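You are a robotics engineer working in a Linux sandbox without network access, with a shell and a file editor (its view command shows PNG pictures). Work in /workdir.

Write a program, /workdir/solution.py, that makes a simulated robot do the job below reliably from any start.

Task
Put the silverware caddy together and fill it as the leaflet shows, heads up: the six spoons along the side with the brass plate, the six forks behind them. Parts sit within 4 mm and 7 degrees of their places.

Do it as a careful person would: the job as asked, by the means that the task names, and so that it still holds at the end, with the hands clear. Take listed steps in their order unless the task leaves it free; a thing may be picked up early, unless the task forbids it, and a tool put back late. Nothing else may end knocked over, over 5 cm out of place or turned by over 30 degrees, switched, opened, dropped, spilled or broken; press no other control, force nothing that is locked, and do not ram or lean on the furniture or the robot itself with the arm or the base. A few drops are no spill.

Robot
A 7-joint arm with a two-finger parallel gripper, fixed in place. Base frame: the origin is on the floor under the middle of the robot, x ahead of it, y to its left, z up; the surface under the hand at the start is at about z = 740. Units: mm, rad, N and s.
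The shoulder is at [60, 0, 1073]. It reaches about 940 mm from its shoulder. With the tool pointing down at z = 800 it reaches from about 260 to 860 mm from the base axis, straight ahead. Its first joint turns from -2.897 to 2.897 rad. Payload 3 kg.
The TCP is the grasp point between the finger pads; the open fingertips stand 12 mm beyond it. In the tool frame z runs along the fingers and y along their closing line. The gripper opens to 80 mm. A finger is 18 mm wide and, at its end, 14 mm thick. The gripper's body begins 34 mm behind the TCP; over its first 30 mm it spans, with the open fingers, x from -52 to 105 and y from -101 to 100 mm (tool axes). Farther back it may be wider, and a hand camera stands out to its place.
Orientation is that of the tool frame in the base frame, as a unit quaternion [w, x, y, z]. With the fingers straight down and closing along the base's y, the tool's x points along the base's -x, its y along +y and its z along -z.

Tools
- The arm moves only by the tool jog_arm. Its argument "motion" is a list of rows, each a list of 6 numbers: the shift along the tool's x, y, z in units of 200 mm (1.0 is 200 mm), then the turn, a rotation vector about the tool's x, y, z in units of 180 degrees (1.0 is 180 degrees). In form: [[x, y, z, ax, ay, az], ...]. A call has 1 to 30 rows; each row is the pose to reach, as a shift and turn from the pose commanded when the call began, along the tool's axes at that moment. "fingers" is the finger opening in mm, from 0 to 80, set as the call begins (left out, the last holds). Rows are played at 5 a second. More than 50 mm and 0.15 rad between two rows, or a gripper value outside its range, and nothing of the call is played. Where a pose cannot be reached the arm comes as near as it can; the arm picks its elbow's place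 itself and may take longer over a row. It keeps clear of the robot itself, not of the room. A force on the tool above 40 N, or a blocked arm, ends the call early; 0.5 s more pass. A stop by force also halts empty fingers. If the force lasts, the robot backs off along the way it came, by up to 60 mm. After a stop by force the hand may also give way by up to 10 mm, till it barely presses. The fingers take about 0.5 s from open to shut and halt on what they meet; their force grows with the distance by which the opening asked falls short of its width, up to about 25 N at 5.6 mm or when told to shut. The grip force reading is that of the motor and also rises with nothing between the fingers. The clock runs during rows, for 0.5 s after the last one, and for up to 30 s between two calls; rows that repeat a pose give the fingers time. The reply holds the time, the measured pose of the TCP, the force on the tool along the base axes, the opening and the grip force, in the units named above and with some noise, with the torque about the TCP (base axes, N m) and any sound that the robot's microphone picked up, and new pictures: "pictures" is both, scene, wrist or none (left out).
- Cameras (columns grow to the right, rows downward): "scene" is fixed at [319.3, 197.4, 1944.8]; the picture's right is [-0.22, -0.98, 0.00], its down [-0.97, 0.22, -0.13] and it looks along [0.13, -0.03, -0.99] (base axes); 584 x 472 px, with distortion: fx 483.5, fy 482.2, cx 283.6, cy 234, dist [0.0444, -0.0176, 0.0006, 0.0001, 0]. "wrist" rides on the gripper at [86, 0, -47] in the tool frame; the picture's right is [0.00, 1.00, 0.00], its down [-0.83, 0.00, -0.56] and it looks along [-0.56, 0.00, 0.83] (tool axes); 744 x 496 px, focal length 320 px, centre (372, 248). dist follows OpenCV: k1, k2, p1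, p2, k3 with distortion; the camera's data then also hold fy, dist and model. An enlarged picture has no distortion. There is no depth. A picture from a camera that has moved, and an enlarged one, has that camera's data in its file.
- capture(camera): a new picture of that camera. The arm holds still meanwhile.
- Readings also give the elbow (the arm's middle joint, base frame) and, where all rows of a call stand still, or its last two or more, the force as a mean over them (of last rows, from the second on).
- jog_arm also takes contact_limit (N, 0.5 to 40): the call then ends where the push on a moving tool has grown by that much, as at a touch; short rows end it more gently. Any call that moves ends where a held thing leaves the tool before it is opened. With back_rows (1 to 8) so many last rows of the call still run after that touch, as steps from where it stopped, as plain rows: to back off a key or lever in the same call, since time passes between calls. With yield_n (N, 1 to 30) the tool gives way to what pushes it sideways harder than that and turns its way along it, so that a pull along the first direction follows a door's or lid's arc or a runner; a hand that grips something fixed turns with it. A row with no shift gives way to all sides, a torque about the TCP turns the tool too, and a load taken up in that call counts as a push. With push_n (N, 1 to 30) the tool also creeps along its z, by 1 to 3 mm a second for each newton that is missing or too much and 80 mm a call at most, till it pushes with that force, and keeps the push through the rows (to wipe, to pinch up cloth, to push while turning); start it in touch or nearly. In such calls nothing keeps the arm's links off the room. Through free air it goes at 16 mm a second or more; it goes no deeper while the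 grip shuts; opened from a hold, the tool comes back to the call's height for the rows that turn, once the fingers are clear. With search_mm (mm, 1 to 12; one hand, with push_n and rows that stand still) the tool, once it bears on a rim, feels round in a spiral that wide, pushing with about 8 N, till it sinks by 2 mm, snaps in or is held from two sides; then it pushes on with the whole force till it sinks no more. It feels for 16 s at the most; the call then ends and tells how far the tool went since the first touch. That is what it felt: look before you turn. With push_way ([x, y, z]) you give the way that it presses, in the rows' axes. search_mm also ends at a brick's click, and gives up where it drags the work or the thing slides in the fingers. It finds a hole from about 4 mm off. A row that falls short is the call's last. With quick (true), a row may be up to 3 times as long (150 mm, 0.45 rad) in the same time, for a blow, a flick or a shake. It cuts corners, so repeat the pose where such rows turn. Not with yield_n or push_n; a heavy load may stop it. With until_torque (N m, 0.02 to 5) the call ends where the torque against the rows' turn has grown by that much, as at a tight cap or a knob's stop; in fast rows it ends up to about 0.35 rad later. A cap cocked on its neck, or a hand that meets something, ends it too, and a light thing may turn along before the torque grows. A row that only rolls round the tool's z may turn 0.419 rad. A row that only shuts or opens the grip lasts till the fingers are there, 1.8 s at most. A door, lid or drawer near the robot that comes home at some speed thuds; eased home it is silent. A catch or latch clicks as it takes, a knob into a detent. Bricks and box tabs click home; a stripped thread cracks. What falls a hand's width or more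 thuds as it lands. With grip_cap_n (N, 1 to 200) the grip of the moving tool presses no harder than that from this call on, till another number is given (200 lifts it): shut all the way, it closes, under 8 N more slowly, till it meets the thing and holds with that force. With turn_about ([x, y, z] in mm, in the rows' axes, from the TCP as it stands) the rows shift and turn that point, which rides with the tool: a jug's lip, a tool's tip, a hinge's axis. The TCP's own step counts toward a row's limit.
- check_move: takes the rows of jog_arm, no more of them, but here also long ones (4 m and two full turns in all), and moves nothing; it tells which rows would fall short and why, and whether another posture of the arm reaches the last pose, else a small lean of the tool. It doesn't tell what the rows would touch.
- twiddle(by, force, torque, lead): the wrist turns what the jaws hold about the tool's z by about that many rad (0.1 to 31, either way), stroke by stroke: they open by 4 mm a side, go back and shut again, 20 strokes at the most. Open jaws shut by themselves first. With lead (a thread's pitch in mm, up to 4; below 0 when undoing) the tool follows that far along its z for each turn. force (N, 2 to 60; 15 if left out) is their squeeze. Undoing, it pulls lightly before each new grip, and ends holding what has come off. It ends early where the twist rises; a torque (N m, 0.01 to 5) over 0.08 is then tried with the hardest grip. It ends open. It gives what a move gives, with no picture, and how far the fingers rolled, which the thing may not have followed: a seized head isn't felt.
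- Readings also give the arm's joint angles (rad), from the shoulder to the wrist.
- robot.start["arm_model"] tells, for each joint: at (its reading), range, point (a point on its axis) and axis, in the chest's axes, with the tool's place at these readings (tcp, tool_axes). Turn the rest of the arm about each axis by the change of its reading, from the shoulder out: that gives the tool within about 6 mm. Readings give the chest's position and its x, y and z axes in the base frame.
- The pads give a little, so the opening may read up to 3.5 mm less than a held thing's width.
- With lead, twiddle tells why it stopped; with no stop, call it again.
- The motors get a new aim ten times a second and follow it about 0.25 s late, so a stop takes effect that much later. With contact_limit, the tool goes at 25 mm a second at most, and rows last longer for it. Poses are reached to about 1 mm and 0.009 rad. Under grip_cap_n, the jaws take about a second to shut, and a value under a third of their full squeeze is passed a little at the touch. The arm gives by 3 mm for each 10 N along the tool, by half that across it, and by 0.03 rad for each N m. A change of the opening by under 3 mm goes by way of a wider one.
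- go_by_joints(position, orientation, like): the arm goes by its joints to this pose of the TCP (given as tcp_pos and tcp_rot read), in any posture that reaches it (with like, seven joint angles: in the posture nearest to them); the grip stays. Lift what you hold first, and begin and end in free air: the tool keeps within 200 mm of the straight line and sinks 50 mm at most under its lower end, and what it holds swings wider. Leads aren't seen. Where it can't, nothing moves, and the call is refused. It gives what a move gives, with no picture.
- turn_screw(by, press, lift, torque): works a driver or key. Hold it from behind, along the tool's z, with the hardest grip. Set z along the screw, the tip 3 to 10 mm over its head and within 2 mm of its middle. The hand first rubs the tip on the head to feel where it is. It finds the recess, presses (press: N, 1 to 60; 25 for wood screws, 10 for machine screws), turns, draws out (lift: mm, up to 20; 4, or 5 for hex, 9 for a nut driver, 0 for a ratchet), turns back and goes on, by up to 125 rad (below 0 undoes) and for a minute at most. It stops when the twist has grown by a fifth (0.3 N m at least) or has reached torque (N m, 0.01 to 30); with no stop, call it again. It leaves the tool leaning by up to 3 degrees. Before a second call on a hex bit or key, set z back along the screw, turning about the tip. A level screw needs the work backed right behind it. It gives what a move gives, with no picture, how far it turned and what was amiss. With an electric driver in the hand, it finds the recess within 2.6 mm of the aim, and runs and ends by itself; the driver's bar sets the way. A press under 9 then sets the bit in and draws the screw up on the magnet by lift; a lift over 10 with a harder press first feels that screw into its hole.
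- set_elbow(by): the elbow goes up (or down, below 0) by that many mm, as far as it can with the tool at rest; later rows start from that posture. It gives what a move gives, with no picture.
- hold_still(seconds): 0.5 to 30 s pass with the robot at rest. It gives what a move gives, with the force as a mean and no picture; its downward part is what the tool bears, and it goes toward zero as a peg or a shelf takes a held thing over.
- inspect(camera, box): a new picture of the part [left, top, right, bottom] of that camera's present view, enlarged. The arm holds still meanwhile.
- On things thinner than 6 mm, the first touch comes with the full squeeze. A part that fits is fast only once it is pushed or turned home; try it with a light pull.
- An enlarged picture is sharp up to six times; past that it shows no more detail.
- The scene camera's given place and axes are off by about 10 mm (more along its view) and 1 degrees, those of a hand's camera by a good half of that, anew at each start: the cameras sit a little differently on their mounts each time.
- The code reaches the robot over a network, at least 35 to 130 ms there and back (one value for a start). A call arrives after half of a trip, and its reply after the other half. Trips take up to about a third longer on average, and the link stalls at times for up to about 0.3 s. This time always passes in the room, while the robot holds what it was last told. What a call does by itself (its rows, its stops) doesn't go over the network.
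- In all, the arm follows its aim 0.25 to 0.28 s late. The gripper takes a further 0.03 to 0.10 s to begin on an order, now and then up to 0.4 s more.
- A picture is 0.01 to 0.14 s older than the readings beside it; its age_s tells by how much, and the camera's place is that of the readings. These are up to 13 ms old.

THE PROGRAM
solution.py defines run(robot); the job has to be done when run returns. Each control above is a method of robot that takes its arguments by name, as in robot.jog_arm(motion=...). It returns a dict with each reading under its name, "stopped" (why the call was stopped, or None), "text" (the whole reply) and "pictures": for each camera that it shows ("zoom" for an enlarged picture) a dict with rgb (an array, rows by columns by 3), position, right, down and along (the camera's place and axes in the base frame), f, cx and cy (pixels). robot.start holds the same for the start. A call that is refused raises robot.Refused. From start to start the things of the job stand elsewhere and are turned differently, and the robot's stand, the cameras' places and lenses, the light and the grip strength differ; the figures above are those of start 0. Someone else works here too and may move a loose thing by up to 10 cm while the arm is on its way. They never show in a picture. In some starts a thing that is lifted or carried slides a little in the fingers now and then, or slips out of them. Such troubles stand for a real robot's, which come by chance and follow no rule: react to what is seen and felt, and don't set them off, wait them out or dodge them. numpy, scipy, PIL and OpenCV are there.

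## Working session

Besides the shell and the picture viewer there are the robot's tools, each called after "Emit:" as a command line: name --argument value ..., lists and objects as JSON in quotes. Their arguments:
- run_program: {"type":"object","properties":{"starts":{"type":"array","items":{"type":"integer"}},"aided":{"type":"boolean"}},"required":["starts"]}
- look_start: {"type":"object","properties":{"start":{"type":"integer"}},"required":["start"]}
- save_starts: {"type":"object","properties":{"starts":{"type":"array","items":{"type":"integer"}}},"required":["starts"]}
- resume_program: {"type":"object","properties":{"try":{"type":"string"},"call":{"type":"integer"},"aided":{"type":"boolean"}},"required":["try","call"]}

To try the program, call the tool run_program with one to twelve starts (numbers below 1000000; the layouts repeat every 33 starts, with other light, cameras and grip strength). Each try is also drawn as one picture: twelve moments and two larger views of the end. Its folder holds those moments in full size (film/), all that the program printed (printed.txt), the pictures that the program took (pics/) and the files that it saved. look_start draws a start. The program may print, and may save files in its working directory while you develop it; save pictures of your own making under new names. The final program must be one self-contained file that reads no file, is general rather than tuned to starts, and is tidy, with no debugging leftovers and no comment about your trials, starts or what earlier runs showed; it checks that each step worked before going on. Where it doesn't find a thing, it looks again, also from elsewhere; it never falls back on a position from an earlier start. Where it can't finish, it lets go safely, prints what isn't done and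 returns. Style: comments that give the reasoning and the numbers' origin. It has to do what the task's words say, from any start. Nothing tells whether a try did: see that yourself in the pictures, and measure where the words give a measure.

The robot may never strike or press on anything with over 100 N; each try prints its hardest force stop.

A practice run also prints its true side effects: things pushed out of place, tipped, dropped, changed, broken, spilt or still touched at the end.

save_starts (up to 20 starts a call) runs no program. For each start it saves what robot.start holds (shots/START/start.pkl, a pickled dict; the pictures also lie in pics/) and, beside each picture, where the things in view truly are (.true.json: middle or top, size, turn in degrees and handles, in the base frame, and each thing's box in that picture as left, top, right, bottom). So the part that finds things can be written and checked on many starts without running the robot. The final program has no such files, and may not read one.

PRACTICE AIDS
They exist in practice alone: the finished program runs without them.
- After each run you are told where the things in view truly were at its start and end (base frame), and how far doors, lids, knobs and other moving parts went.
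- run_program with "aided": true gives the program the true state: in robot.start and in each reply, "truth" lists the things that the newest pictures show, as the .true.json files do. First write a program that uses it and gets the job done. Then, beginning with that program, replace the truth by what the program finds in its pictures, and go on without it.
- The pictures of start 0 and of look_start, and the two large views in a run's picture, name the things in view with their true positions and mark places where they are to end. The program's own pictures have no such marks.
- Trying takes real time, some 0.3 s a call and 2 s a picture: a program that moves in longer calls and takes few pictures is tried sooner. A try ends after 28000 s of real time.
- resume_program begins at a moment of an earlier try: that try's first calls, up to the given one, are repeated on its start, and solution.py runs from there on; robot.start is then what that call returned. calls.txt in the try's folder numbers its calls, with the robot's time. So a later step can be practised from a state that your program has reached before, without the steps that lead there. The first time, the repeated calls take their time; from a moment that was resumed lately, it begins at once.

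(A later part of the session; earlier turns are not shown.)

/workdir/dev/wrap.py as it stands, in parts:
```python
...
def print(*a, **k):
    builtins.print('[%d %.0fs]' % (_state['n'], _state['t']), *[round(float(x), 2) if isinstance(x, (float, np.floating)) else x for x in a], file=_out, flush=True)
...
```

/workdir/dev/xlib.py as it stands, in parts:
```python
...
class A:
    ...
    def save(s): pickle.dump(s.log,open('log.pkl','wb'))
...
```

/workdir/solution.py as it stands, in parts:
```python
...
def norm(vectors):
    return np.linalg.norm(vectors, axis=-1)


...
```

Emit:
run_program --starts '[22,23,24,25,26,27,28,29,30,31,32]' --aided false

```text
start 22: the program ran to its end; ended at 1480 s after 477 calls; force stops 0; side effects: none; picture: runs/046_start22/film.png
truly, at the start (base frame, mm): slate caddy base middle [524.0, 475.0, 753.0], turned -52.0 degrees; pine tree end middle [311.0, 428.0, 813.0], turned -52.0 degrees; pine tree end middle [463.0, 246.0, 813.0], turned -58.0 degrees; caddy rail middle [328.0, 580.0, 746.0], turned 44.0 degrees; caddy rail middle [629.0, 286.0, 746.0], turned 45.0 degrees; bistro fork middle [232.0, 556.0, 747.0], turned -46.0 degrees; bistro fork middle [191.0, 599.0, 747.0], turned -45.0 degrees; bistro fork middle [190.0, 654.0, 747.0], turned -45.0 degrees; bistro fork middle [152.0, 676.0, 747.0], turned -47.0 degrees; bistro fork middle [114.0, 698.0, 747.0], turned -45.0 degrees; bistro fork middle [172.0, 837.0, 747.0], turned -41.0 degrees; bistro spoon middle [611.0, 191.0, 747.0], turned -47.0 degrees; bistro spoon middle [658.0, 174.0, 747.0], turned -43.0 degrees; bistro spoon middle [697.0, 143.0, 747.0], turned -45.0 degrees; bistro spoon middle [724.0, 100.0, 747.0],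 turned -47.0 degrees; bistro spoon middle [758.0, 74.0, 747.0], turned -43.0 degrees
truly, at the end (base frame, mm): slate caddy base middle [524.0, 475.0, 753.0], turned -52.0 degrees; pine tree end middle [435.0, 591.0, 818.0], turned -142.0 degrees; pine tree end middle [615.0, 359.0, 818.0], turned -142.0 degrees; caddy rail middle [498.0, 454.0, 824.0], turned 128.0 degrees; caddy rail middle [552.0, 497.0, 824.0], turned 128.0 degrees; bistro fork middle [620.0, 410.0, 850.0], turned -52.0 degrees; bistro fork middle [593.0, 443.0, 850.0], turned -52.0 degrees; bistro fork middle [565.0, 479.0, 850.0], turned -53.0 degrees; bistro fork middle [538.0, 512.0, 850.0], turned -52.0 degrees; bistro fork middle [511.0, 550.0, 850.0], turned -53.0 degrees; bistro fork middle [485.0, 582.0, 850.0], turned -52.0 degrees; bistro spoon middle [565.0, 367.0, 847.0], turned -52.0 degrees; bistro spoon middle [539.0, 403.0, 847.0], turned -52.0 degrees; bistro spoon middle [511.0, 438.0, 847.0], turned -52.0 degrees; bistro spoon middle [483.0, 472.0, 847.0], turned -52.0 degrees; bistro spoon middle [457.0, 507.0, 847.0], turned -52.0 degrees
The caddy is built and filled.

start 23: the program ran to its end; ended at 1602 s after 504 calls; force stops 0; side effects: none; picture: runs/046_start23/film.png
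truly, at the start (base frame, mm): slate caddy base middle [471.0, 495.0, 753.0], turned 130.0 degrees; pine tree end middle [350.0, 418.0, 813.0], turned -54.0 degrees; pine tree end middle [326.0, 315.0, 813.0], turned -35.0 degrees; caddy rail middle [279.0, 603.0, 746.0], turned 47.0 degrees; caddy rail middle [553.0, 289.0, 746.0], turned 45.0 degrees; bistro fork middle [172.0, 580.0, 747.0], turned -47.0 degrees; bistro fork middle [145.0, 620.0, 747.0], turned -43.0 degrees; bistro fork middle [119.0, 654.0, 747.0], turned -45.0 degrees; bistro fork middle [80.0, 681.0, 747.0], turned -44.0 degrees; bistro fork middle [50.0, 715.0, 747.0], turned -43.0 degrees; bistro fork middle [21.0, 785.0, 747.0], turned -52.0 degrees; bistro spoon middle [535.0, 189.0, 747.0], turned -48.0 degrees; bistro spoon middle [587.0, 174.0, 747.0], turned -43.0 degrees; bistro spoon middle [627.0, 143.0, 747.0], turned -45.0 degrees; bistro spoon middle [653.0, 100.0, 747.0], turned -46.0 degrees; bistro spoon middle [687.0, 74.0, 747.0], turned -43.0 degrees
truly, at the end (base frame, mm): slate caddy base middle [471.0, 495.0, 753.0], turned 130.0 degrees; pine tree end middle [566.0, 383.0, 818.0], turned -139.0 degrees; pine tree end middle [376.0, 607.0, 818.0], turned -139.0 degrees; caddy rail middle [445.0, 473.0, 824.0], turned 131.0 degrees; caddy rail middle [497.0, 518.0, 824.0], turned 130.0 degrees; bistro fork middle [516.0, 388.0, 850.0], turned 130.0 degrees; bistro fork middle [488.0, 422.0, 850.0], turned 130.0 degrees; bistro fork middle [460.0, 456.0, 850.0], turned 130.0 degrees; bistro fork middle [431.0, 489.0, 850.0], turned 130.0 degrees; bistro fork middle [403.0, 525.0, 850.0], turned 130.0 degrees; bistro fork middle [372.0, 556.0, 850.0], turned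 131.0 degrees; bistro spoon middle [570.0, 433.0, 847.0], turned 131.0 degrees; bistro spoon middle [540.0, 465.0, 847.0], turned 131.0 degrees; bistro spoon middle [512.0, 502.0, 847.0], turned 130.0 degrees; bistro spoon middle [484.0, 535.0, 847.0], turned 130.0 degrees; bistro spoon middle [454.0, 568.0, 847.0], turned 130.0 degrees
The caddy is built and filled.

start 24: the program ran to its end; ended at 1475 s after 493 calls; force stops 0; side effects: none; picture: runs/046_start24/film.png
truly, at the start (base frame, mm): slate caddy base middle [553.0, 513.0, 753.0], turned -57.0 degrees; pine tree end middle [350.0, 441.0, 813.0], turned -47.0 degrees; pine tree end middle [536.0, 323.0, 813.0], turned -44.0 degrees; caddy rail middle [382.0, 641.0, 746.0], turned 45.0 degrees; caddy rail middle [654.0, 312.0, 746.0], turned 44.0 degrees; bistro fork middle [296.0, 635.0, 747.0], turned -46.0 degrees; bistro fork middle [251.0, 655.0, 747.0], turned -43.0 degrees; bistro fork middle [226.0, 689.0, 747.0], turned -45.0 degrees; bistro fork middle [176.0, 707.0, 747.0], turned -44.0 degrees; bistro fork middle [142.0, 736.0, 747.0], turned -44.0 degrees; bistro fork middle [160.0, 860.0, 747.0], turned -27.0 degrees; bistro spoon middle [659.0, 235.0, 747.0], turned -47.0 degrees; bistro spoon middle [694.0, 209.0, 747.0], turned -43.0 degrees; bistro spoon middle [733.0, 178.0, 747.0], turned -45.0 degrees; bistro spoon middle [759.0, 135.0, 747.0], turned -47.0 degrees; bistro spoon middle [793.0, 109.0, 747.0], turned -43.0 degrees
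truly, at the end (base frame, mm): slate caddy base middle [553.0, 513.0, 753.0], turned -57.0 degrees; pine tree end middle [473.0, 636.0, 818.0], turned -147.0 degrees; pine tree end middle [633.0, 390.0, 818.0], turned -147.0 degrees; caddy rail middle [582.0, 532.0, 824.0], turned 123.0 degrees; caddy rail middle [525.0, 495.0, 824.0], turned 123.0 degrees; bistro fork middle [642.0, 441.0, 850.0], turned -57.0 degrees; bistro fork middle [619.0, 478.0, 850.0], turned -57.0 degrees; bistro fork middle [593.0, 514.0, 850.0], turned -57.0 degrees; bistro fork middle [571.0, 551.0, 850.0], turned -57.0 degrees; bistro fork middle [546.0, 588.0, 850.0], turned -57.0 degrees; bistro fork middle [521.0, 624.0, 850.0], turned -57.0 degrees; bistro spoon middle [584.0, 403.0, 847.0], turned -57.0 degrees; bistro spoon middle [561.0, 441.0, 847.0], turned -57.0 degrees; bistro spoon middle [537.0, 477.0, 847.0], turned -57.0 degrees; bistro spoon middle [512.0, 513.0, 847.0], turned -57.0 degrees; bistro spoon middle [487.0, 550.0, 847.0], turned -57.0 degrees
The caddy is built and filled.

start 25: the program ran to its end; ended at 1536 s after 469 calls; force stops 0; side effects: none; picture: runs/046_start25/film.png
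truly, at the start (base frame, mm): slate caddy base middle [410.0, 380.0, 753.0], turned -43.0 degrees; pine tree end middle [291.0, 308.0, 813.0], turned -68.0 degrees; pine tree end middle [374.0, 193.0, 813.0], turned -52.0 degrees; caddy rail middle [283.0, 541.0, 746.0], turned 46.0 degrees; caddy rail middle [579.0, 257.0, 746.0], turned 45.0 degrees; bistro fork middle [197.0, 527.0, 747.0], turned -42.0 degrees; bistro fork middle [145.0, 549.0, 747.0], turned -43.0 degrees; bistro fork middle [120.0, 583.0, 747.0], turned -45.0 degrees; bistro fork middle [68.0, 588.0, 747.0], turned -46.0 degrees; bistro fork middle [79.0, 666.0, 747.0], turned -44.0 degrees; bistro fork middle [1.0, 700.0, 747.0], turned -39.0 degrees; bistro spoon middle [543.0, 134.0, 747.0], turned -39.0 degrees; bistro spoon middle [587.0, 103.0, 747.0], turned -43.0 degrees; bistro spoon middle [627.0, 72.0, 747.0], turned -45.0 degrees; bistro spoon middle [653.0, 29.0, 747.0], turned -47.0 degrees; bistro spoon middle [687.0, 3.0, 747.0], turned -43.0 degrees
truly, at the end (base frame, mm): slate caddy base middle [410.0, 380.0, 753.0], turned -43.0 degrees; pine tree end middle [304.0, 481.0, 818.0], turned -133.0 degrees; pine tree end middle [518.0, 279.0, 818.0], turned -133.0 degrees; caddy rail middle [433.0, 405.0, 824.0], turned 137.0 degrees; caddy rail middle [388.0, 356.0, 824.0], turned 137.0 degrees; bistro fork middle [354.0, 479.0, 850.0], turned -43.0 degrees; bistro fork middle [513.0, 329.0, 850.0], turned -43.0 degrees; bistro fork middle [481.0, 360.0, 850.0], turned -43.0 degrees; bistro fork middle [449.0, 390.0, 850.0], turned -43.0 degrees; bistro fork middle [416.0, 420.0, 850.0], turned -43.0 degrees; bistro fork middle [385.0, 450.0, 850.0], turned -44.0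 degrees; bistro spoon middle [467.0, 280.0, 847.0], turned -43.0 degrees; bistro spoon middle [435.0, 310.0, 847.0], turned -43.0 degrees; bistro spoon middle [402.0, 341.0, 847.0], turned -44.0 degrees; bistro spoon middle [371.0, 370.0, 847.0], turned -43.0 degrees; bistro spoon middle [339.0, 400.0, 847.0], turned -43.0 degrees
The caddy is built and filled.

start 26: the program ran to its end; ended at 1663 s after 513 calls; force stops 0; side effects: none; picture: runs/046_start26/film.png
truly, at the start (base frame, mm): slate caddy base middle [452.0, 422.0, 753.0], turned -36.0 degrees; pine tree end middle [287.0, 357.0, 813.0], turned -38.0 degrees; pine tree end middle [405.0, 261.0, 813.0], turned -41.0 degrees; caddy rail middle [293.0, 551.0, 746.0], turned 45.0 degrees; caddy rail middle [581.0, 253.0, 746.0], turned 46.0 degrees; bistro fork middle [206.0, 537.0, 747.0], turned -47.0 degrees; bistro fork middle [174.0, 580.0, 747.0], turned -46.0 degrees; bistro fork middle [155.0, 619.0, 747.0], turned -45.0 degrees; bistro fork middle [127.0, 655.0, 747.0], turned -46.0 degrees; bistro fork middle [85.0, 680.0, 747.0], turned -43.0 degrees; bistro fork middle [55.0, 750.0, 747.0], turned -37.0 degrees; bistro spoon middle [580.0, 178.0, 747.0], turned -45.0 degrees; bistro spoon middle [627.0, 146.0, 747.0], turned -46.0 degrees; bistro spoon middle [662.0, 108.0, 747.0], turned -45.0 degrees; bistro spoon middle [688.0, 64.0, 747.0], turned -46.0 degrees; bistro spoon middle [723.0, 39.0, 747.0], turned -43.0 degrees
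truly, at the end (base frame, mm): slate caddy base middle [452.0, 422.0, 753.0], turned -36.0 degrees; pine tree end middle [333.0, 510.0, 818.0], turned -126.0 degrees; pine tree end middle [570.0, 336.0, 818.0], turned -126.0 degrees; caddy rail middle [472.0, 450.0, 824.0], turned 144.0 degrees; caddy rail middle [431.0, 396.0, 824.0], turned 144.0 degrees; bistro fork middle [384.0, 516.0, 850.0], turned -36.0 degrees; bistro fork middle [419.0, 490.0, 850.0], turned -37.0 degrees; bistro fork middle [454.0, 464.0, 850.0], turned -36.0 degrees; bistro fork middle [489.0, 438.0, 850.0], turned -37.0 degrees; bistro fork middle [526.0, 411.0, 850.0], turned -36.0 degrees; bistro fork middle [559.0, 386.0, 850.0], turned -37.0 degrees; bistro spoon middle [343.0, 461.0, 847.0], turned -36.0 degrees; bistro spoon middle [378.0, 435.0, 847.0], turned -36.0 degrees; bistro spoon middle [414.0, 409.0, 847.0], turned -36.0 degrees; bistro spoon middle [449.0, 383.0, 847.0], turned -36.0 degrees; bistro spoon middle [484.0, 357.0, 847.0], turned -36.0 degrees
The caddy is built and filled.

start 27: the program ran to its end; ended at 1485 s after 492 calls; force stops 0; side effects: none; picture: runs/046_start27/film.png
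truly, at the start (base frame, mm): slate caddy base middle [561.0, 515.0, 753.0], turned -50.0 degrees; pine tree end middle [381.0, 496.0, 813.0], turned -28.0 degrees; pine tree end middle [481.0, 394.0, 813.0], turned -46.0 degrees; caddy rail middle [354.0, 614.0, 746.0], turned 45.0 degrees; caddy rail middle [666.0, 325.0, 746.0], turned 46.0 degrees; bistro fork middle [282.0, 616.0, 747.0], turned -46.0 degrees; bistro fork middle [279.0, 684.0, 747.0], turned -45.0 degrees; bistro fork middle [225.0, 689.0, 747.0], turned -45.0 degrees; bistro fork middle [195.0, 724.0, 747.0], turned -47.0 degrees; bistro fork middle [156.0, 751.0, 747.0], turned -43.0 degrees; bistro fork middle [157.0, 831.0, 747.0], turned -43.0 degrees; bistro spoon middle [654.0, 235.0, 747.0], turned -46.0 degrees; bistro spoon middle [694.0, 209.0, 747.0], turned -43.0 degrees; bistro spoon middle [733.0, 179.0, 747.0], turned -45.0 degrees; bistro spoon middle [759.0, 135.0, 747.0], turned -46.0 degrees; bistro spoon middle [793.0, 110.0, 747.0], turned -43.0 degrees
truly, at the end (base frame, mm): slate caddy base middle [561.0, 515.0, 753.0], turned -50.0 degrees; pine tree end middle [466.0, 628.0, 818.0], turned -139.0 degrees; pine tree end middle [655.0, 403.0, 818.0], turned -140.0 degrees; caddy rail middle [535.0, 494.0, 824.0], turned 130.0 degrees; caddy rail middle [587.0, 537.0, 824.0], turned 130.0 degrees; bistro fork middle [658.0, 453.0, 850.0], turned -50.0 degrees; bistro fork middle [629.0, 488.0, 850.0], turned -50.0 degrees; bistro fork middle [602.0, 522.0, 850.0], turned -50.0 degrees; bistro fork middle [575.0, 554.0, 850.0], turned -50.0 degrees; bistro fork middle [546.0, 588.0, 850.0], turned -50.0 degrees; bistro fork middle [516.0, 619.0, 850.0], turned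 -50.0 degrees; bistro spoon middle [605.0, 410.0, 847.0], turned -49.0 degrees; bistro spoon middle [578.0, 444.0, 847.0], turned -50.0 degrees; bistro spoon middle [548.0, 477.0, 847.0], turned -49.0 degrees; bistro spoon middle [521.0, 510.0, 847.0], turned -49.0 degrees; bistro spoon middle [491.0, 544.0, 847.0], turned -50.0 degrees
The caddy is built and filled.

start 28: the program ran to its end; ended at 1494 s after 504 calls; force stops 1, the hardest at 40 N; side effects: none; picture: runs/046_start28/film.png
truly, at the start (base frame, mm): slate caddy base middle [461.0, 417.0, 753.0], turned -45.0 degrees; pine tree end middle [271.0, 373.0, 813.0], turned -40.0 degrees; pine tree end middle [381.0, 304.0, 813.0], turned -68.0 degrees; caddy rail middle [271.0, 538.0, 746.0], turned 45.0 degrees; caddy rail middle [601.0, 261.0, 746.0], turned 44.0 degrees; bistro fork middle [228.0, 563.0, 747.0], turned -47.0 degrees; bistro fork middle [181.0, 584.0, 747.0], turned -43.0 degrees; bistro fork middle [155.0, 619.0, 747.0], turned -45.0 degrees; bistro fork middle [116.0, 640.0, 747.0], turned -47.0 degrees; bistro fork middle [80.0, 675.0, 747.0], turned -46.0 degrees; bistro fork middle [24.0, 726.0, 747.0], turned -30.0 degrees; bistro spoon middle [581.0, 163.0, 747.0], turned -48.0 degrees; bistro spoon middle [623.0, 138.0, 747.0], turned -43.0 degrees; bistro spoon middle [662.0, 108.0, 747.0], turned -45.0 degrees; bistro spoon middle [688.0, 64.0, 747.0], turned -47.0 degrees; bistro spoon middle [723.0, 39.0, 747.0], turned -43.0 degrees
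truly, at the end (base frame, mm): slate caddy base middle [461.0, 417.0, 753.0], turned -45.0 degrees; pine tree end middle [357.0, 521.0, 818.0], turned -135.0 degrees; pine tree end middle [565.0, 313.0, 818.0], turned -134.0 degrees; caddy rail middle [438.0, 394.0, 824.0], turned 135.0 degrees; caddy rail middle [485.0, 441.0, 824.0], turned 135.0 degrees; bistro fork middle [562.0, 363.0, 850.0], turned -45.0 degrees; bistro fork middle [533.0, 394.0, 850.0], turned -45.0 degrees; bistro fork middle [501.0, 425.0, 850.0], turned -45.0 degrees; bistro fork middle [471.0, 456.0, 850.0], turned -45.0 degrees; bistro fork middle [438.0, 487.0, 850.0], turned -45.0 degrees; bistro fork middle [407.0, 520.0, 850.0], turned -45.0 degrees; bistro spoon middle [514.0, 315.0, 847.0], turned -45.0 degrees; bistro spoon middle [484.0, 348.0, 847.0], turned -45.0 degrees; bistro spoon middle [453.0, 377.0, 847.0], turned -45.0 degrees; bistro spoon middle [421.0, 409.0, 847.0], turned -45.0 degrees; bistro spoon middle [391.0, 440.0, 847.0], turned -45.0 degrees
The caddy is built and filled.

start 29: the program ran to its end; ended at 1492 s after 479 calls; force stops 0; side effects: none; picture: runs/046_start29/film.png
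truly, at the start (base frame, mm): slate caddy base middle [561.0, 515.0, 753.0], turned -33.0 degrees; pine tree end middle [365.0, 475.0, 813.0], turned -55.0 degrees; pine tree end middle [473.0, 350.0, 813.0], turned -67.0 degrees; caddy rail middle [344.0, 600.0, 746.0], turned 45.0 degrees; caddy rail middle [630.0, 289.0, 746.0], turned 44.0 degrees; bistro fork middle [261.0, 589.0, 747.0], turned -49.0 degrees; bistro fork middle [222.0, 625.0, 747.0], turned -46.0 degrees; bistro fork middle [190.0, 654.0, 747.0], turned -45.0 degrees; bistro fork middle [136.0, 671.0, 747.0], turned -45.0 degrees; bistro fork middle [120.0, 715.0, 747.0], turned -43.0 degrees; bistro fork middle [102.0, 781.0, 747.0], turned -50.0 degrees; bistro spoon middle [635.0, 222.0, 747.0], turned -45.0 degrees; bistro spoon middle [658.0, 174.0, 747.0], turned -43.0 degrees; bistro spoon middle [697.0, 143.0, 747.0], turned -45.0 degrees; bistro spoon middle [724.0, 100.0, 747.0], turned -46.0 degrees; bistro spoon middle [774.0, 89.0, 747.0], turned -44.0 degrees
truly, at the end (base frame, mm): slate caddy base middle [561.0, 515.0, 753.0], turned -33.0 degrees; pine tree end middle [438.0, 594.0, 818.0], turned -123.0 degrees; pine tree end middle [685.0, 435.0, 818.0], turned -123.0 degrees; caddy rail middle [580.0, 544.0, 824.0], turned 147.0 degrees; caddy rail middle [542.0, 487.0, 824.0], turned 147.0 degrees; bistro fork middle [489.0, 604.0, 850.0], turned -33.0 degrees; bistro fork middle [524.0, 579.0, 850.0], turned -33.0 degrees; bistro fork middle [560.0, 556.0, 850.0], turned -33.0 degrees; bistro fork middle [598.0, 531.0, 850.0], turned -33.0 degrees; bistro fork middle [635.0, 508.0, 850.0], turned -33.0 degrees; bistro fork middle [672.0, 485.0, 850.0], turned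 -33.0 degrees; bistro spoon middle [450.0, 546.0, 847.0], turned -33.0 degrees; bistro spoon middle [487.0, 523.0, 847.0], turned -33.0 degrees; bistro spoon middle [525.0, 497.0, 847.0], turned -33.0 degrees; bistro spoon middle [562.0, 475.0, 847.0], turned -33.0 degrees; bistro spoon middle [599.0, 451.0, 847.0], turned -32.0 degrees
The caddy is built and filled.

start 30: the program ran to its end; ended at 1437 s after 480 calls; force stops 0; side effects: none; picture: runs/046_start30/film.png
truly, at the start (base frame, mm): slate caddy base middle [412.0, 516.0, 753.0], turned -52.0 degrees; pine tree end middle [205.0, 454.0, 813.0], turned -26.0 degrees; pine tree end middle [318.0, 370.0, 813.0], turned -22.0 degrees; caddy rail middle [223.0, 622.0, 746.0], turned 45.0 degrees; caddy rail middle [554.0, 349.0, 746.0], turned 47.0 degrees; bistro fork middle [141.0, 616.0, 747.0], turned -46.0 degrees; bistro fork middle [112.0, 654.0, 747.0], turned -42.0 degrees; bistro fork middle [84.0, 689.0, 747.0], turned -45.0 degrees; bistro fork middle [39.0, 701.0, 747.0], turned -45.0 degrees; bistro fork middle [20.0, 749.0, 747.0], turned -46.0 degrees; bistro fork middle [47.0, 834.0, 747.0], turned -46.0 degrees; bistro spoon middle [518.0, 235.0, 747.0], turned -46.0 degrees; bistro spoon middle [552.0, 209.0, 747.0], turned -43.0 degrees; bistro spoon middle [591.0, 179.0, 747.0], turned -45.0 degrees; bistro spoon middle [618.0, 135.0, 747.0], turned -46.0 degrees; bistro spoon middle [652.0, 109.0, 747.0], turned -43.0 degrees
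truly, at the end (base frame, mm): slate caddy base middle [412.0, 516.0, 753.0], turned -52.0 degrees; pine tree end middle [322.0, 632.0, 818.0], turned -142.0 degrees; pine tree end middle [502.0, 400.0, 818.0], turned -142.0 degrees; caddy rail middle [385.0, 495.0, 824.0], turned 128.0 degrees; caddy rail middle [439.0, 537.0, 824.0], turned 128.0 degrees; bistro fork middle [506.0, 452.0, 850.0], turned -52.0 degrees; bistro fork middle [479.0, 485.0, 850.0], turned -52.0 degrees; bistro fork middle [452.0, 520.0, 850.0], turned -52.0 degrees; bistro fork middle [425.0, 554.0, 850.0], turned -52.0 degrees; bistro fork middle [398.0, 588.0, 850.0], turned -52.0 degrees; bistro fork middle [371.0, 624.0, 850.0], turned -52.0 degrees; bistro spoon middle [452.0, 409.0, 847.0], turned -52.0 degrees; bistro spoon middle [426.0, 443.0, 847.0], turned -52.0 degrees; bistro spoon middle [398.0, 479.0, 847.0], turned -52.0 degrees; bistro spoon middle [372.0, 512.0, 847.0], turned -52.0 degrees; bistro spoon middle [345.0, 546.0, 847.0], turned -52.0 degrees
The caddy is built and filled.

start 31: the program ran to its end; ended at 1507 s after 504 calls; force stops 0; side effects: none; picture: runs/046_start31/film.png
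truly, at the start (base frame, mm): slate caddy base middle [534.0, 487.0, 753.0], turned -63.0 degrees; pine tree end middle [320.0, 448.0, 813.0], turned -49.0 degrees; pine tree end middle [415.0, 360.0, 813.0], turned -40.0 degrees; caddy rail middle [317.0, 578.0, 746.0], turned 43.0 degrees; caddy rail middle [629.0, 287.0, 746.0], turned 45.0 degrees; bistro fork middle [254.0, 592.0, 747.0], turned -47.0 degrees; bistro fork middle [216.0, 620.0, 747.0], turned -43.0 degrees; bistro fork middle [190.0, 654.0, 747.0], turned -45.0 degrees; bistro fork middle [152.0, 676.0, 747.0], turned -46.0 degrees; bistro fork middle [131.0, 724.0, 747.0], turned -43.0 degrees; bistro fork middle [118.0, 809.0, 747.0], turned -49.0 degrees; bistro spoon middle [624.0, 199.0, 747.0], turned -46.0 degrees; bistro spoon middle [658.0, 174.0, 747.0], turned -43.0 degrees; bistro spoon middle [697.0, 143.0, 747.0], turned -45.0 degrees; bistro spoon middle [724.0, 100.0, 747.0], turned -46.0 degrees; bistro spoon middle [758.0, 74.0, 747.0], turned -43.0 degrees
truly, at the end (base frame, mm): slate caddy base middle [534.0, 487.0, 753.0], turned -63.0 degrees; pine tree end middle [467.0, 618.0, 818.0], turned -153.0 degrees; pine tree end middle [601.0, 356.0, 818.0], turned -153.0 degrees; caddy rail middle [504.0, 471.0, 824.0], turned 117.0 degrees; caddy rail middle [563.0, 503.0, 824.0], turned 117.0 degrees; bistro fork middle [613.0, 404.0, 850.0], turned -63.0 degrees; bistro fork middle [593.0, 443.0, 850.0], turned -63.0 degrees; bistro fork middle [574.0, 483.0, 850.0], turned -63.0 degrees; bistro fork middle [552.0, 522.0, 850.0], turned -63.0 degrees; bistro fork middle [534.0, 561.0, 850.0], turned -63.0 degrees; bistro fork middle [514.0, 601.0, 850.0], turned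 -63.0 degrees; bistro spoon middle [553.0, 373.0, 847.0], turned -63.0 degrees; bistro spoon middle [533.0, 412.0, 847.0], turned -63.0 degrees; bistro spoon middle [514.0, 452.0, 847.0], turned -63.0 degrees; bistro spoon middle [494.0, 491.0, 847.0], turned -63.0 degrees; bistro spoon middle [473.0, 528.0, 847.0], turned -62.0 degrees
The caddy is built and filled.

start 32: the program ran to its end; ended at 1701 s after 520 calls; force stops 0; side effects: none; picture: runs/046_start32/film.png
truly, at the start (base frame, mm): slate caddy base middle [483.0, 369.0, 753.0], turned 125.0 degrees; pine tree end middle [318.0, 322.0, 813.0], turned -56.0 degrees; pine tree end middle [401.0, 216.0, 813.0], turned -50.0 degrees; caddy rail middle [279.0, 470.0, 746.0], turned 45.0 degrees; caddy rail middle [581.0, 174.0, 746.0], turned 44.0 degrees; bistro fork middle [181.0, 514.0, 747.0], turned -43.0 degrees; bistro fork middle [155.0, 548.0, 747.0], turned -45.0 degrees; bistro fork middle [116.0, 570.0, 747.0], turned -47.0 degrees; bistro fork middle [76.0, 595.0, 747.0], turned -48.0 degrees; bistro fork middle [91.0, 729.0, 747.0], turned -39.0 degrees; bistro spoon middle [589.0, 93.0, 747.0], turned -47.0 degrees; bistro spoon middle [623.0, 68.0, 747.0], turned -43.0 degrees; bistro spoon middle [662.0, 37.0, 747.0], turned -45.0 degrees; bistro spoon middle [688.0, -6.0, 747.0], turned -47.0 degrees; bistro spoon middle [723.0, -32.0, 747.0], turned -43.0 degrees; bistro spoon middle [864.0, 11.0, 747.0], turned -48.0 degrees
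truly, at the end (base frame, mm): slate caddy base middle [483.0, 369.0, 753.0], turned 125.0 degrees; pine tree end middle [399.0, 490.0, 818.0], turned -145.0 degrees; pine tree end middle [568.0, 249.0, 818.0], turned -145.0 degrees; caddy rail middle [457.0, 350.0, 824.0], turned 125.0 degrees; caddy rail middle [511.0, 389.0, 824.0], turned 125.0 degrees; bistro fork middle [519.0, 261.0, 850.0], turned 125.0 degrees; bistro fork middle [493.0, 296.0, 850.0], turned 125.0 degrees; bistro fork middle [469.0, 331.0, 850.0], turned 125.0 degrees; bistro fork middle [443.0, 368.0, 850.0], turned 125.0 degrees; bistro fork middle [417.0, 403.0, 850.0], turned 125.0 degrees; bistro fork middle [393.0, 438.0, 850.0], turned 125.0 degrees; bistro spoon middle [574.0, 299.0, 847.0], turned 126.0 degrees; bistro spoon middle [550.0, 335.0, 847.0], turned 126.0 degrees; bistro spoon middle [526.0, 371.0, 847.0], turned 126.0 degrees; bistro spoon middle [497.0, 407.0, 847.0], turned 125.0 degrees; bistro spoon middle [472.0, 442.0, 847.0], turned 126.0 degrees
The caddy is built and filled.
```

```bash
cd /workdir; cmp solution.py runs/046_start22/solution.py && echo "solution.py is the tested file"; for s in $(seq 22 32); do echo "== $s: $(tr '\n' '|' < runs/046_start$s/printed.txt | cut -c1-400)"; done; ls runs/046_start28 runs/046_start28/film; ls runs/046_start28/pics | tail -6; grep -n -i -E "stop|force" runs/046_start28/calls.txt | cut -c1-260 | head -8; head -3 runs/046_start28/calls.txt | cut -c1-260
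cat > dev/final_measure.py <<'E'
import numpy as np
# base (x,y,yaw); then ends, rails, forks, spoons as told after run 046
D={22:((524,475,-52),[(435,591,-142),(615,359,-142)],[(498,454,128),(552,497,128)],[(620,410,-52),(593,443,-52),(565,479,-53),(538,512,-52),(511,550,-53),(485,582,-52)],[(565,367,-52),(539,403,-52),(511,438,-52),(483,472,-52),(457,507,-52)]),
23:((471,495,130),[(566,383,-139),(376,607,-139)],[(445,473,131),(497,518,130)],[(516,388,130),(488,422,130),(460,456,130),(431,489,130),(403,525,130),(372,556,131)],[(570,433,131),(540,465,131),(512,502,130),(484,535,130),(454,568,130)]),
24:((553,513,-57),[(473,636,-147),(633,390,-147)],[(582,532,123),(525,495,123)],[(642,441,-57),(619,478,-57),(593,514,-57),(571,551,-57),(546,588,-57),(521,624,-57)],[(584,403,-57),(561,441,-57),(537,477,-57),(512,513,-57),(487,550,-57)]),
25:((410,380,-43),[(304,481,-133),(518,279,-133)],[(433,405,137),(388,356,137)],[(354,479,-43),(513,329,-43),(481,360,-43),(449,390,-43),(416,420,-43),(385,450,-44)],[(467,280,-43),(435,310,-43),(402,341,-44),(371,370,-43),(339,400,-43)]),
26:((452,422,-36),[(333,510,-126),(570,336,-126)],[(472,450,144),(431,396,144)],[(384,516,-36),(419,490,-37),(454,464,-36),(489,438,-37),(526,411,-36),(559,386,-37)],[(343,461,-36),(378,435,-36),(414,409,-36),(449,383,-36),(484,357,-36)]),
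27:((561,515,-50),[(466,628,-139),(655,403,-140)],[(535,494,130),(587,537,130)],[(658,453,-50),(629,488,-50),(602,522,-50),(575,554,-50),(546,588,-50),(516,619,-50)],[(605,410,-49),(578,444,-50),(548,477,-49),(521,510,-49),(491,544,-50)]),
28:((461,417,-45),[(357,521,-135),(565,313,-134)],[(438,394,135),(485,441,135)],[(562,363,-45),(533,394,-45),(501,425,-45),(471,456,-45),(438,487,-45),(407,520,-45)],[(514,315,-45),(484,348,-45),(453,377,-45),(421,409,-45),(391,440,-45)]),
29:((561,515,-33),[(438,594,-123),(685,435,-123)],[(580,544,147),(542,487,147)],[(489,604,-33),(524,579,-33),(560,556,-33),(598,531,-33),(635,508,-33),(672,485,-33)],[(450,546,-33),(487,523,-33),(525,497,-33),(562,475,-33),(599,451,-32)]),
30:((412,516,-52),[(322,632,-142),(502,400,-142)],[(385,495,128),(439,537,128)],[(506,452,-52),(479,485,-52),(452,520,-52),(425,554,-52),(398,588,-52),(371,624,-52)],[(452,409,-52),(426,443,-52),(398,479,-52),(372,512,-52),(345,546,-52)]),
31:((534,487,-63),[(467,618,-153),(601,356,-153)],[(504,471,117),(563,503,117)],[(613,404,-63),(593,443,-63),(574,483,-63),(552,522,-63),(534,561,-63),(514,601,-63)],[(553,373,-63),(533,412,-63),(514,452,-63),(494,491,-63),(473,528,-62)]),
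32:((483,369,125),[(399,490,-145),(568,249,-145)],[(457,350,125),(511,389,125)],[(519,261,125),(493,296,125),(469,331,125),(443,368,125),(417,403,125),(393,438,125)],[(574,299,126),(550,335,126),(526,371,126),(497,407,125),(472,442,126)])}
X=(-110,-66,-22,22,66,110); P=[[(-147,0),(147,0)],[(0,34),(0,-34)],[(x,34) for x in X],[(x,-34) for x in X]]
for s,(b,*G) in D.items():
    a=np.radians(b[2]); R=np.array([[np.cos(a),np.sin(a)],[-np.sin(a),np.cos(a)]]); d=[]; t=[]
    for g,p,(off,per) in zip(G,P,((90,180),(0,180),(0,360),(0,360))):
        for x,y,w in g:
            d.append(np.linalg.norm(np.array(p)-R@[x-b[0],y-b[1]],axis=1).min()); t.append(abs((w-b[2]-off+per/2)%per-per/2))
    print(s,'worst %.1f mm, %.0f deg'%(max(d),max(t)))
E
python3 dev/final_measure.py
```

```text
solution.py is the tested file
== 22: The caddy is built and filled.|
== 23: The caddy is built and filled.|
== 24: The caddy is built and filled.|
== 25: The caddy is built and filled.|
== 26: The caddy is built and filled.|
== 27: The caddy is built and filled.|
== 28: The caddy is built and filled.|
== 29: The caddy is built and filled.|
== 30: The caddy is built and filled.|
== 31: The caddy is built and filled.|
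== 32: The caddy is built and filled.|
runs/046_start28:
calls.txt
film
film.png
pics
printed.txt
solution.py

runs/046_start28/film:
00_0s.png
01_41s.png
02_105s.png
03_152s.png
04_230s.png
05_327s.png
06_517s.png
07_719s.png
08_896s.png
09_1051s.png
10_1313s.png
11_1494s.png
559_wrist.json
559_wrist.png
560_wrist.json
560_wrist.png
561_wrist.json
561_wrist.png
1 2.4 s jog_arm
2 6.6 s jog_arm
3 13.6 s jog_arm
22 worst 2.2 mm, 1 deg
23 worst 2.7 mm, 1 deg
24 worst 2.4 mm, 0 deg
25 worst 1.7 mm, 1 deg
26 worst 2.3 mm, 1 deg
27 worst 2.2 mm, 1 deg
28 worst 1.8 mm, 1 deg
29 worst 1.8 mm, 1 deg
30 worst 1.8 mm, 0 deg
31 worst 2.5 mm, 1 deg
32 worst 2.6 mm, 1 deg
```

```bash
cd /workdir && wc -l solution.py && md5sum solution.py && ls runs | tail -15 && ls runs/046_start22 && ls runs/046_start22/film && ls runs/046_start22/pics | tail -6 && cat runs/046_start*/printed.txt
```

```text
1981 solution.py
2055b30287ab6be684ce2a14e9c3f3ff  solution.py
045_start281
045_start283
045_start284
045_start285
046_start22
046_start23
046_start24
046_start25
046_start26
046_start27
046_start28
046_start29
046_start30
046_start31
046_start32
calls.txt
film
film.png
pics
printed.txt
solution.py
00_0s.png
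01_46s.png
02_91s.png
03_160s.png
04_241s.png
05_347s.png
06_492s.png
07_687s.png
08_909s.png
09_1136s.png
10_1327s.png
11_1480s.png
530_wrist.json
530_wrist.png
531_wrist.json
531_wrist.png
533_wrist.json
533_wrist.png
The caddy is built and filled.
The caddy is built and filled.
The caddy is built and filled.
The caddy is built and filled.
The caddy is built and filled.
The caddy is built and filled.
The caddy is built and filled.
The caddy is built and filled.
The caddy is built and filled.
The caddy is built and filled.
The caddy is built and filled.
```

```bash
cd /workdir && for s in $(seq 22 32); do cmp solution.py runs/046_start$s/solution.py && echo same $s; done; python3 -c "
from PIL import Image
import glob
for s in [22,23]:
    print(Image.open(f'runs/046_start{s}/film.png').size, Image.open(glob.glob(f'runs/046_start{s}/film/11_*')[0]).size)
"; tail -12 runs/046_start22/calls.txt
```

```text
same 22
same 23
same 24
same 25
same 26
same 27
same 28
same 29
same 30
same 31
same 32
(1280, 1000) (640, 400)
(1280, 1000) (640, 400)
466 1448.9 s jog_arm
467 1454.1 s jog_arm
468 1455.5 s jog_arm
469 1456.6 s jog_arm
470 1462.6 s jog_arm
471 1463.9 s jog_arm
472 1465.3 s jog_arm
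473 1469.7 s jog_arm
474 1471.7 s jog_arm
475 1474.2 s jog_arm
476 1477.9 s jog_arm
477 1480.0 s go_by_joints
```

View /workdir/runs/046_start22/film.png

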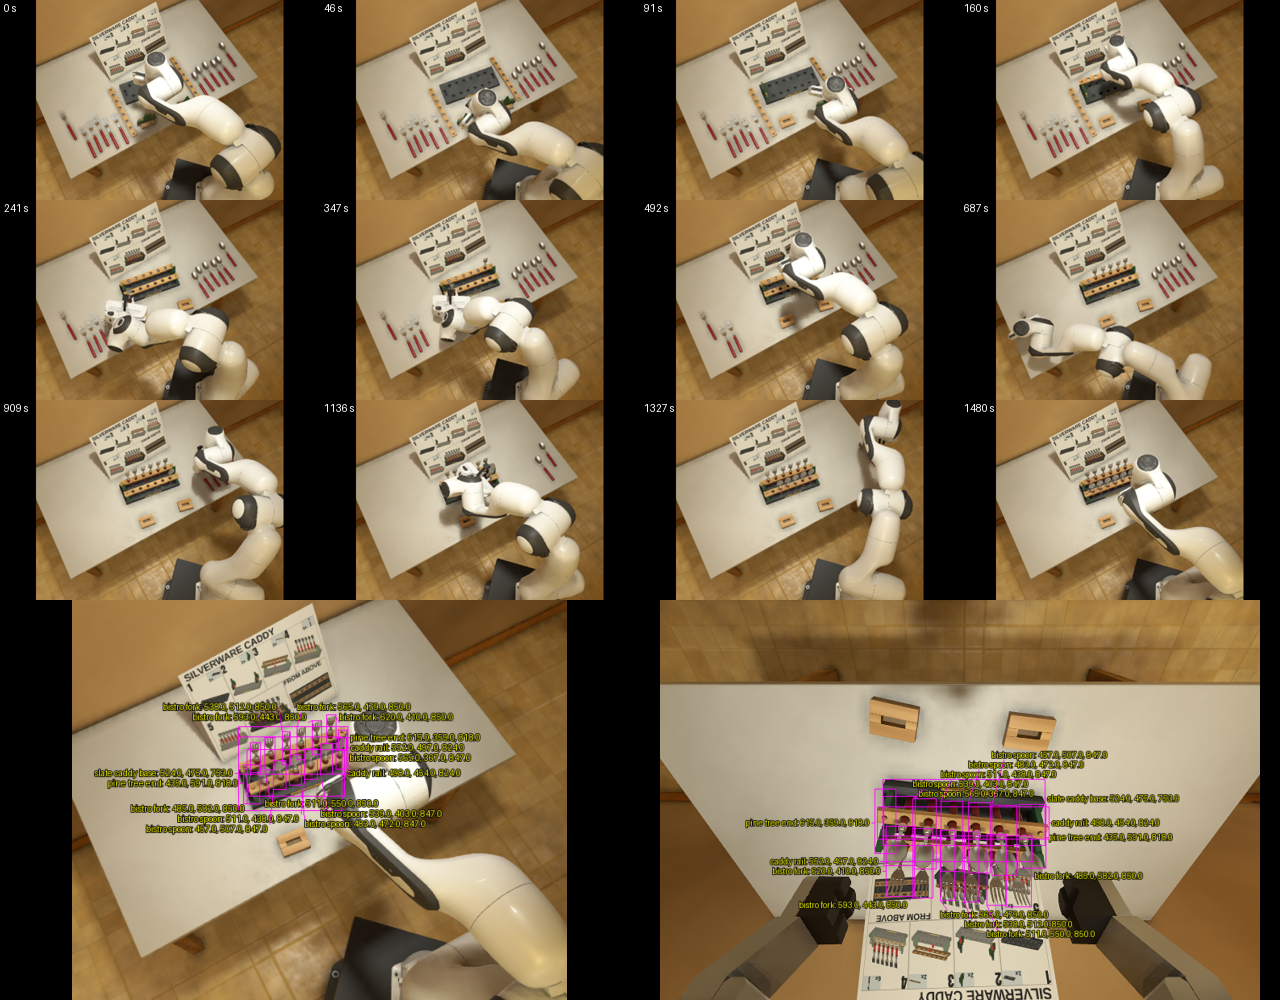

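```bash
cd /workdir && mkdir -p dev/out && python3 -c "
from PIL import Image, ImageDraw
import glob
def last(s,k):
    f=sorted(glob.glob(f'runs/046_start{s}/pics/*_wrist.png'), key=lambda p:int(p.split('/')[-1].split('_')[0]))
    return f[k]
for name,ss in (('a',range(22,28)),('b',range(28,33))):
    M=Image.new('RGB',(744*2,496*3))
    for i,s in enumerate(ss):
        p=last(s,-1)
        im=Image.open(p).convert('RGB').rotate(180)
        ImageDraw.Draw(im).text((8,8),f'{s} '+p.split('/')[-1],fill=(255,255,0))
        M.paste(im,((i%2)*744,(i//2)*496))
    M.save(f'dev/out/end046_{name}.png')
"
```

```text
(no output)
```

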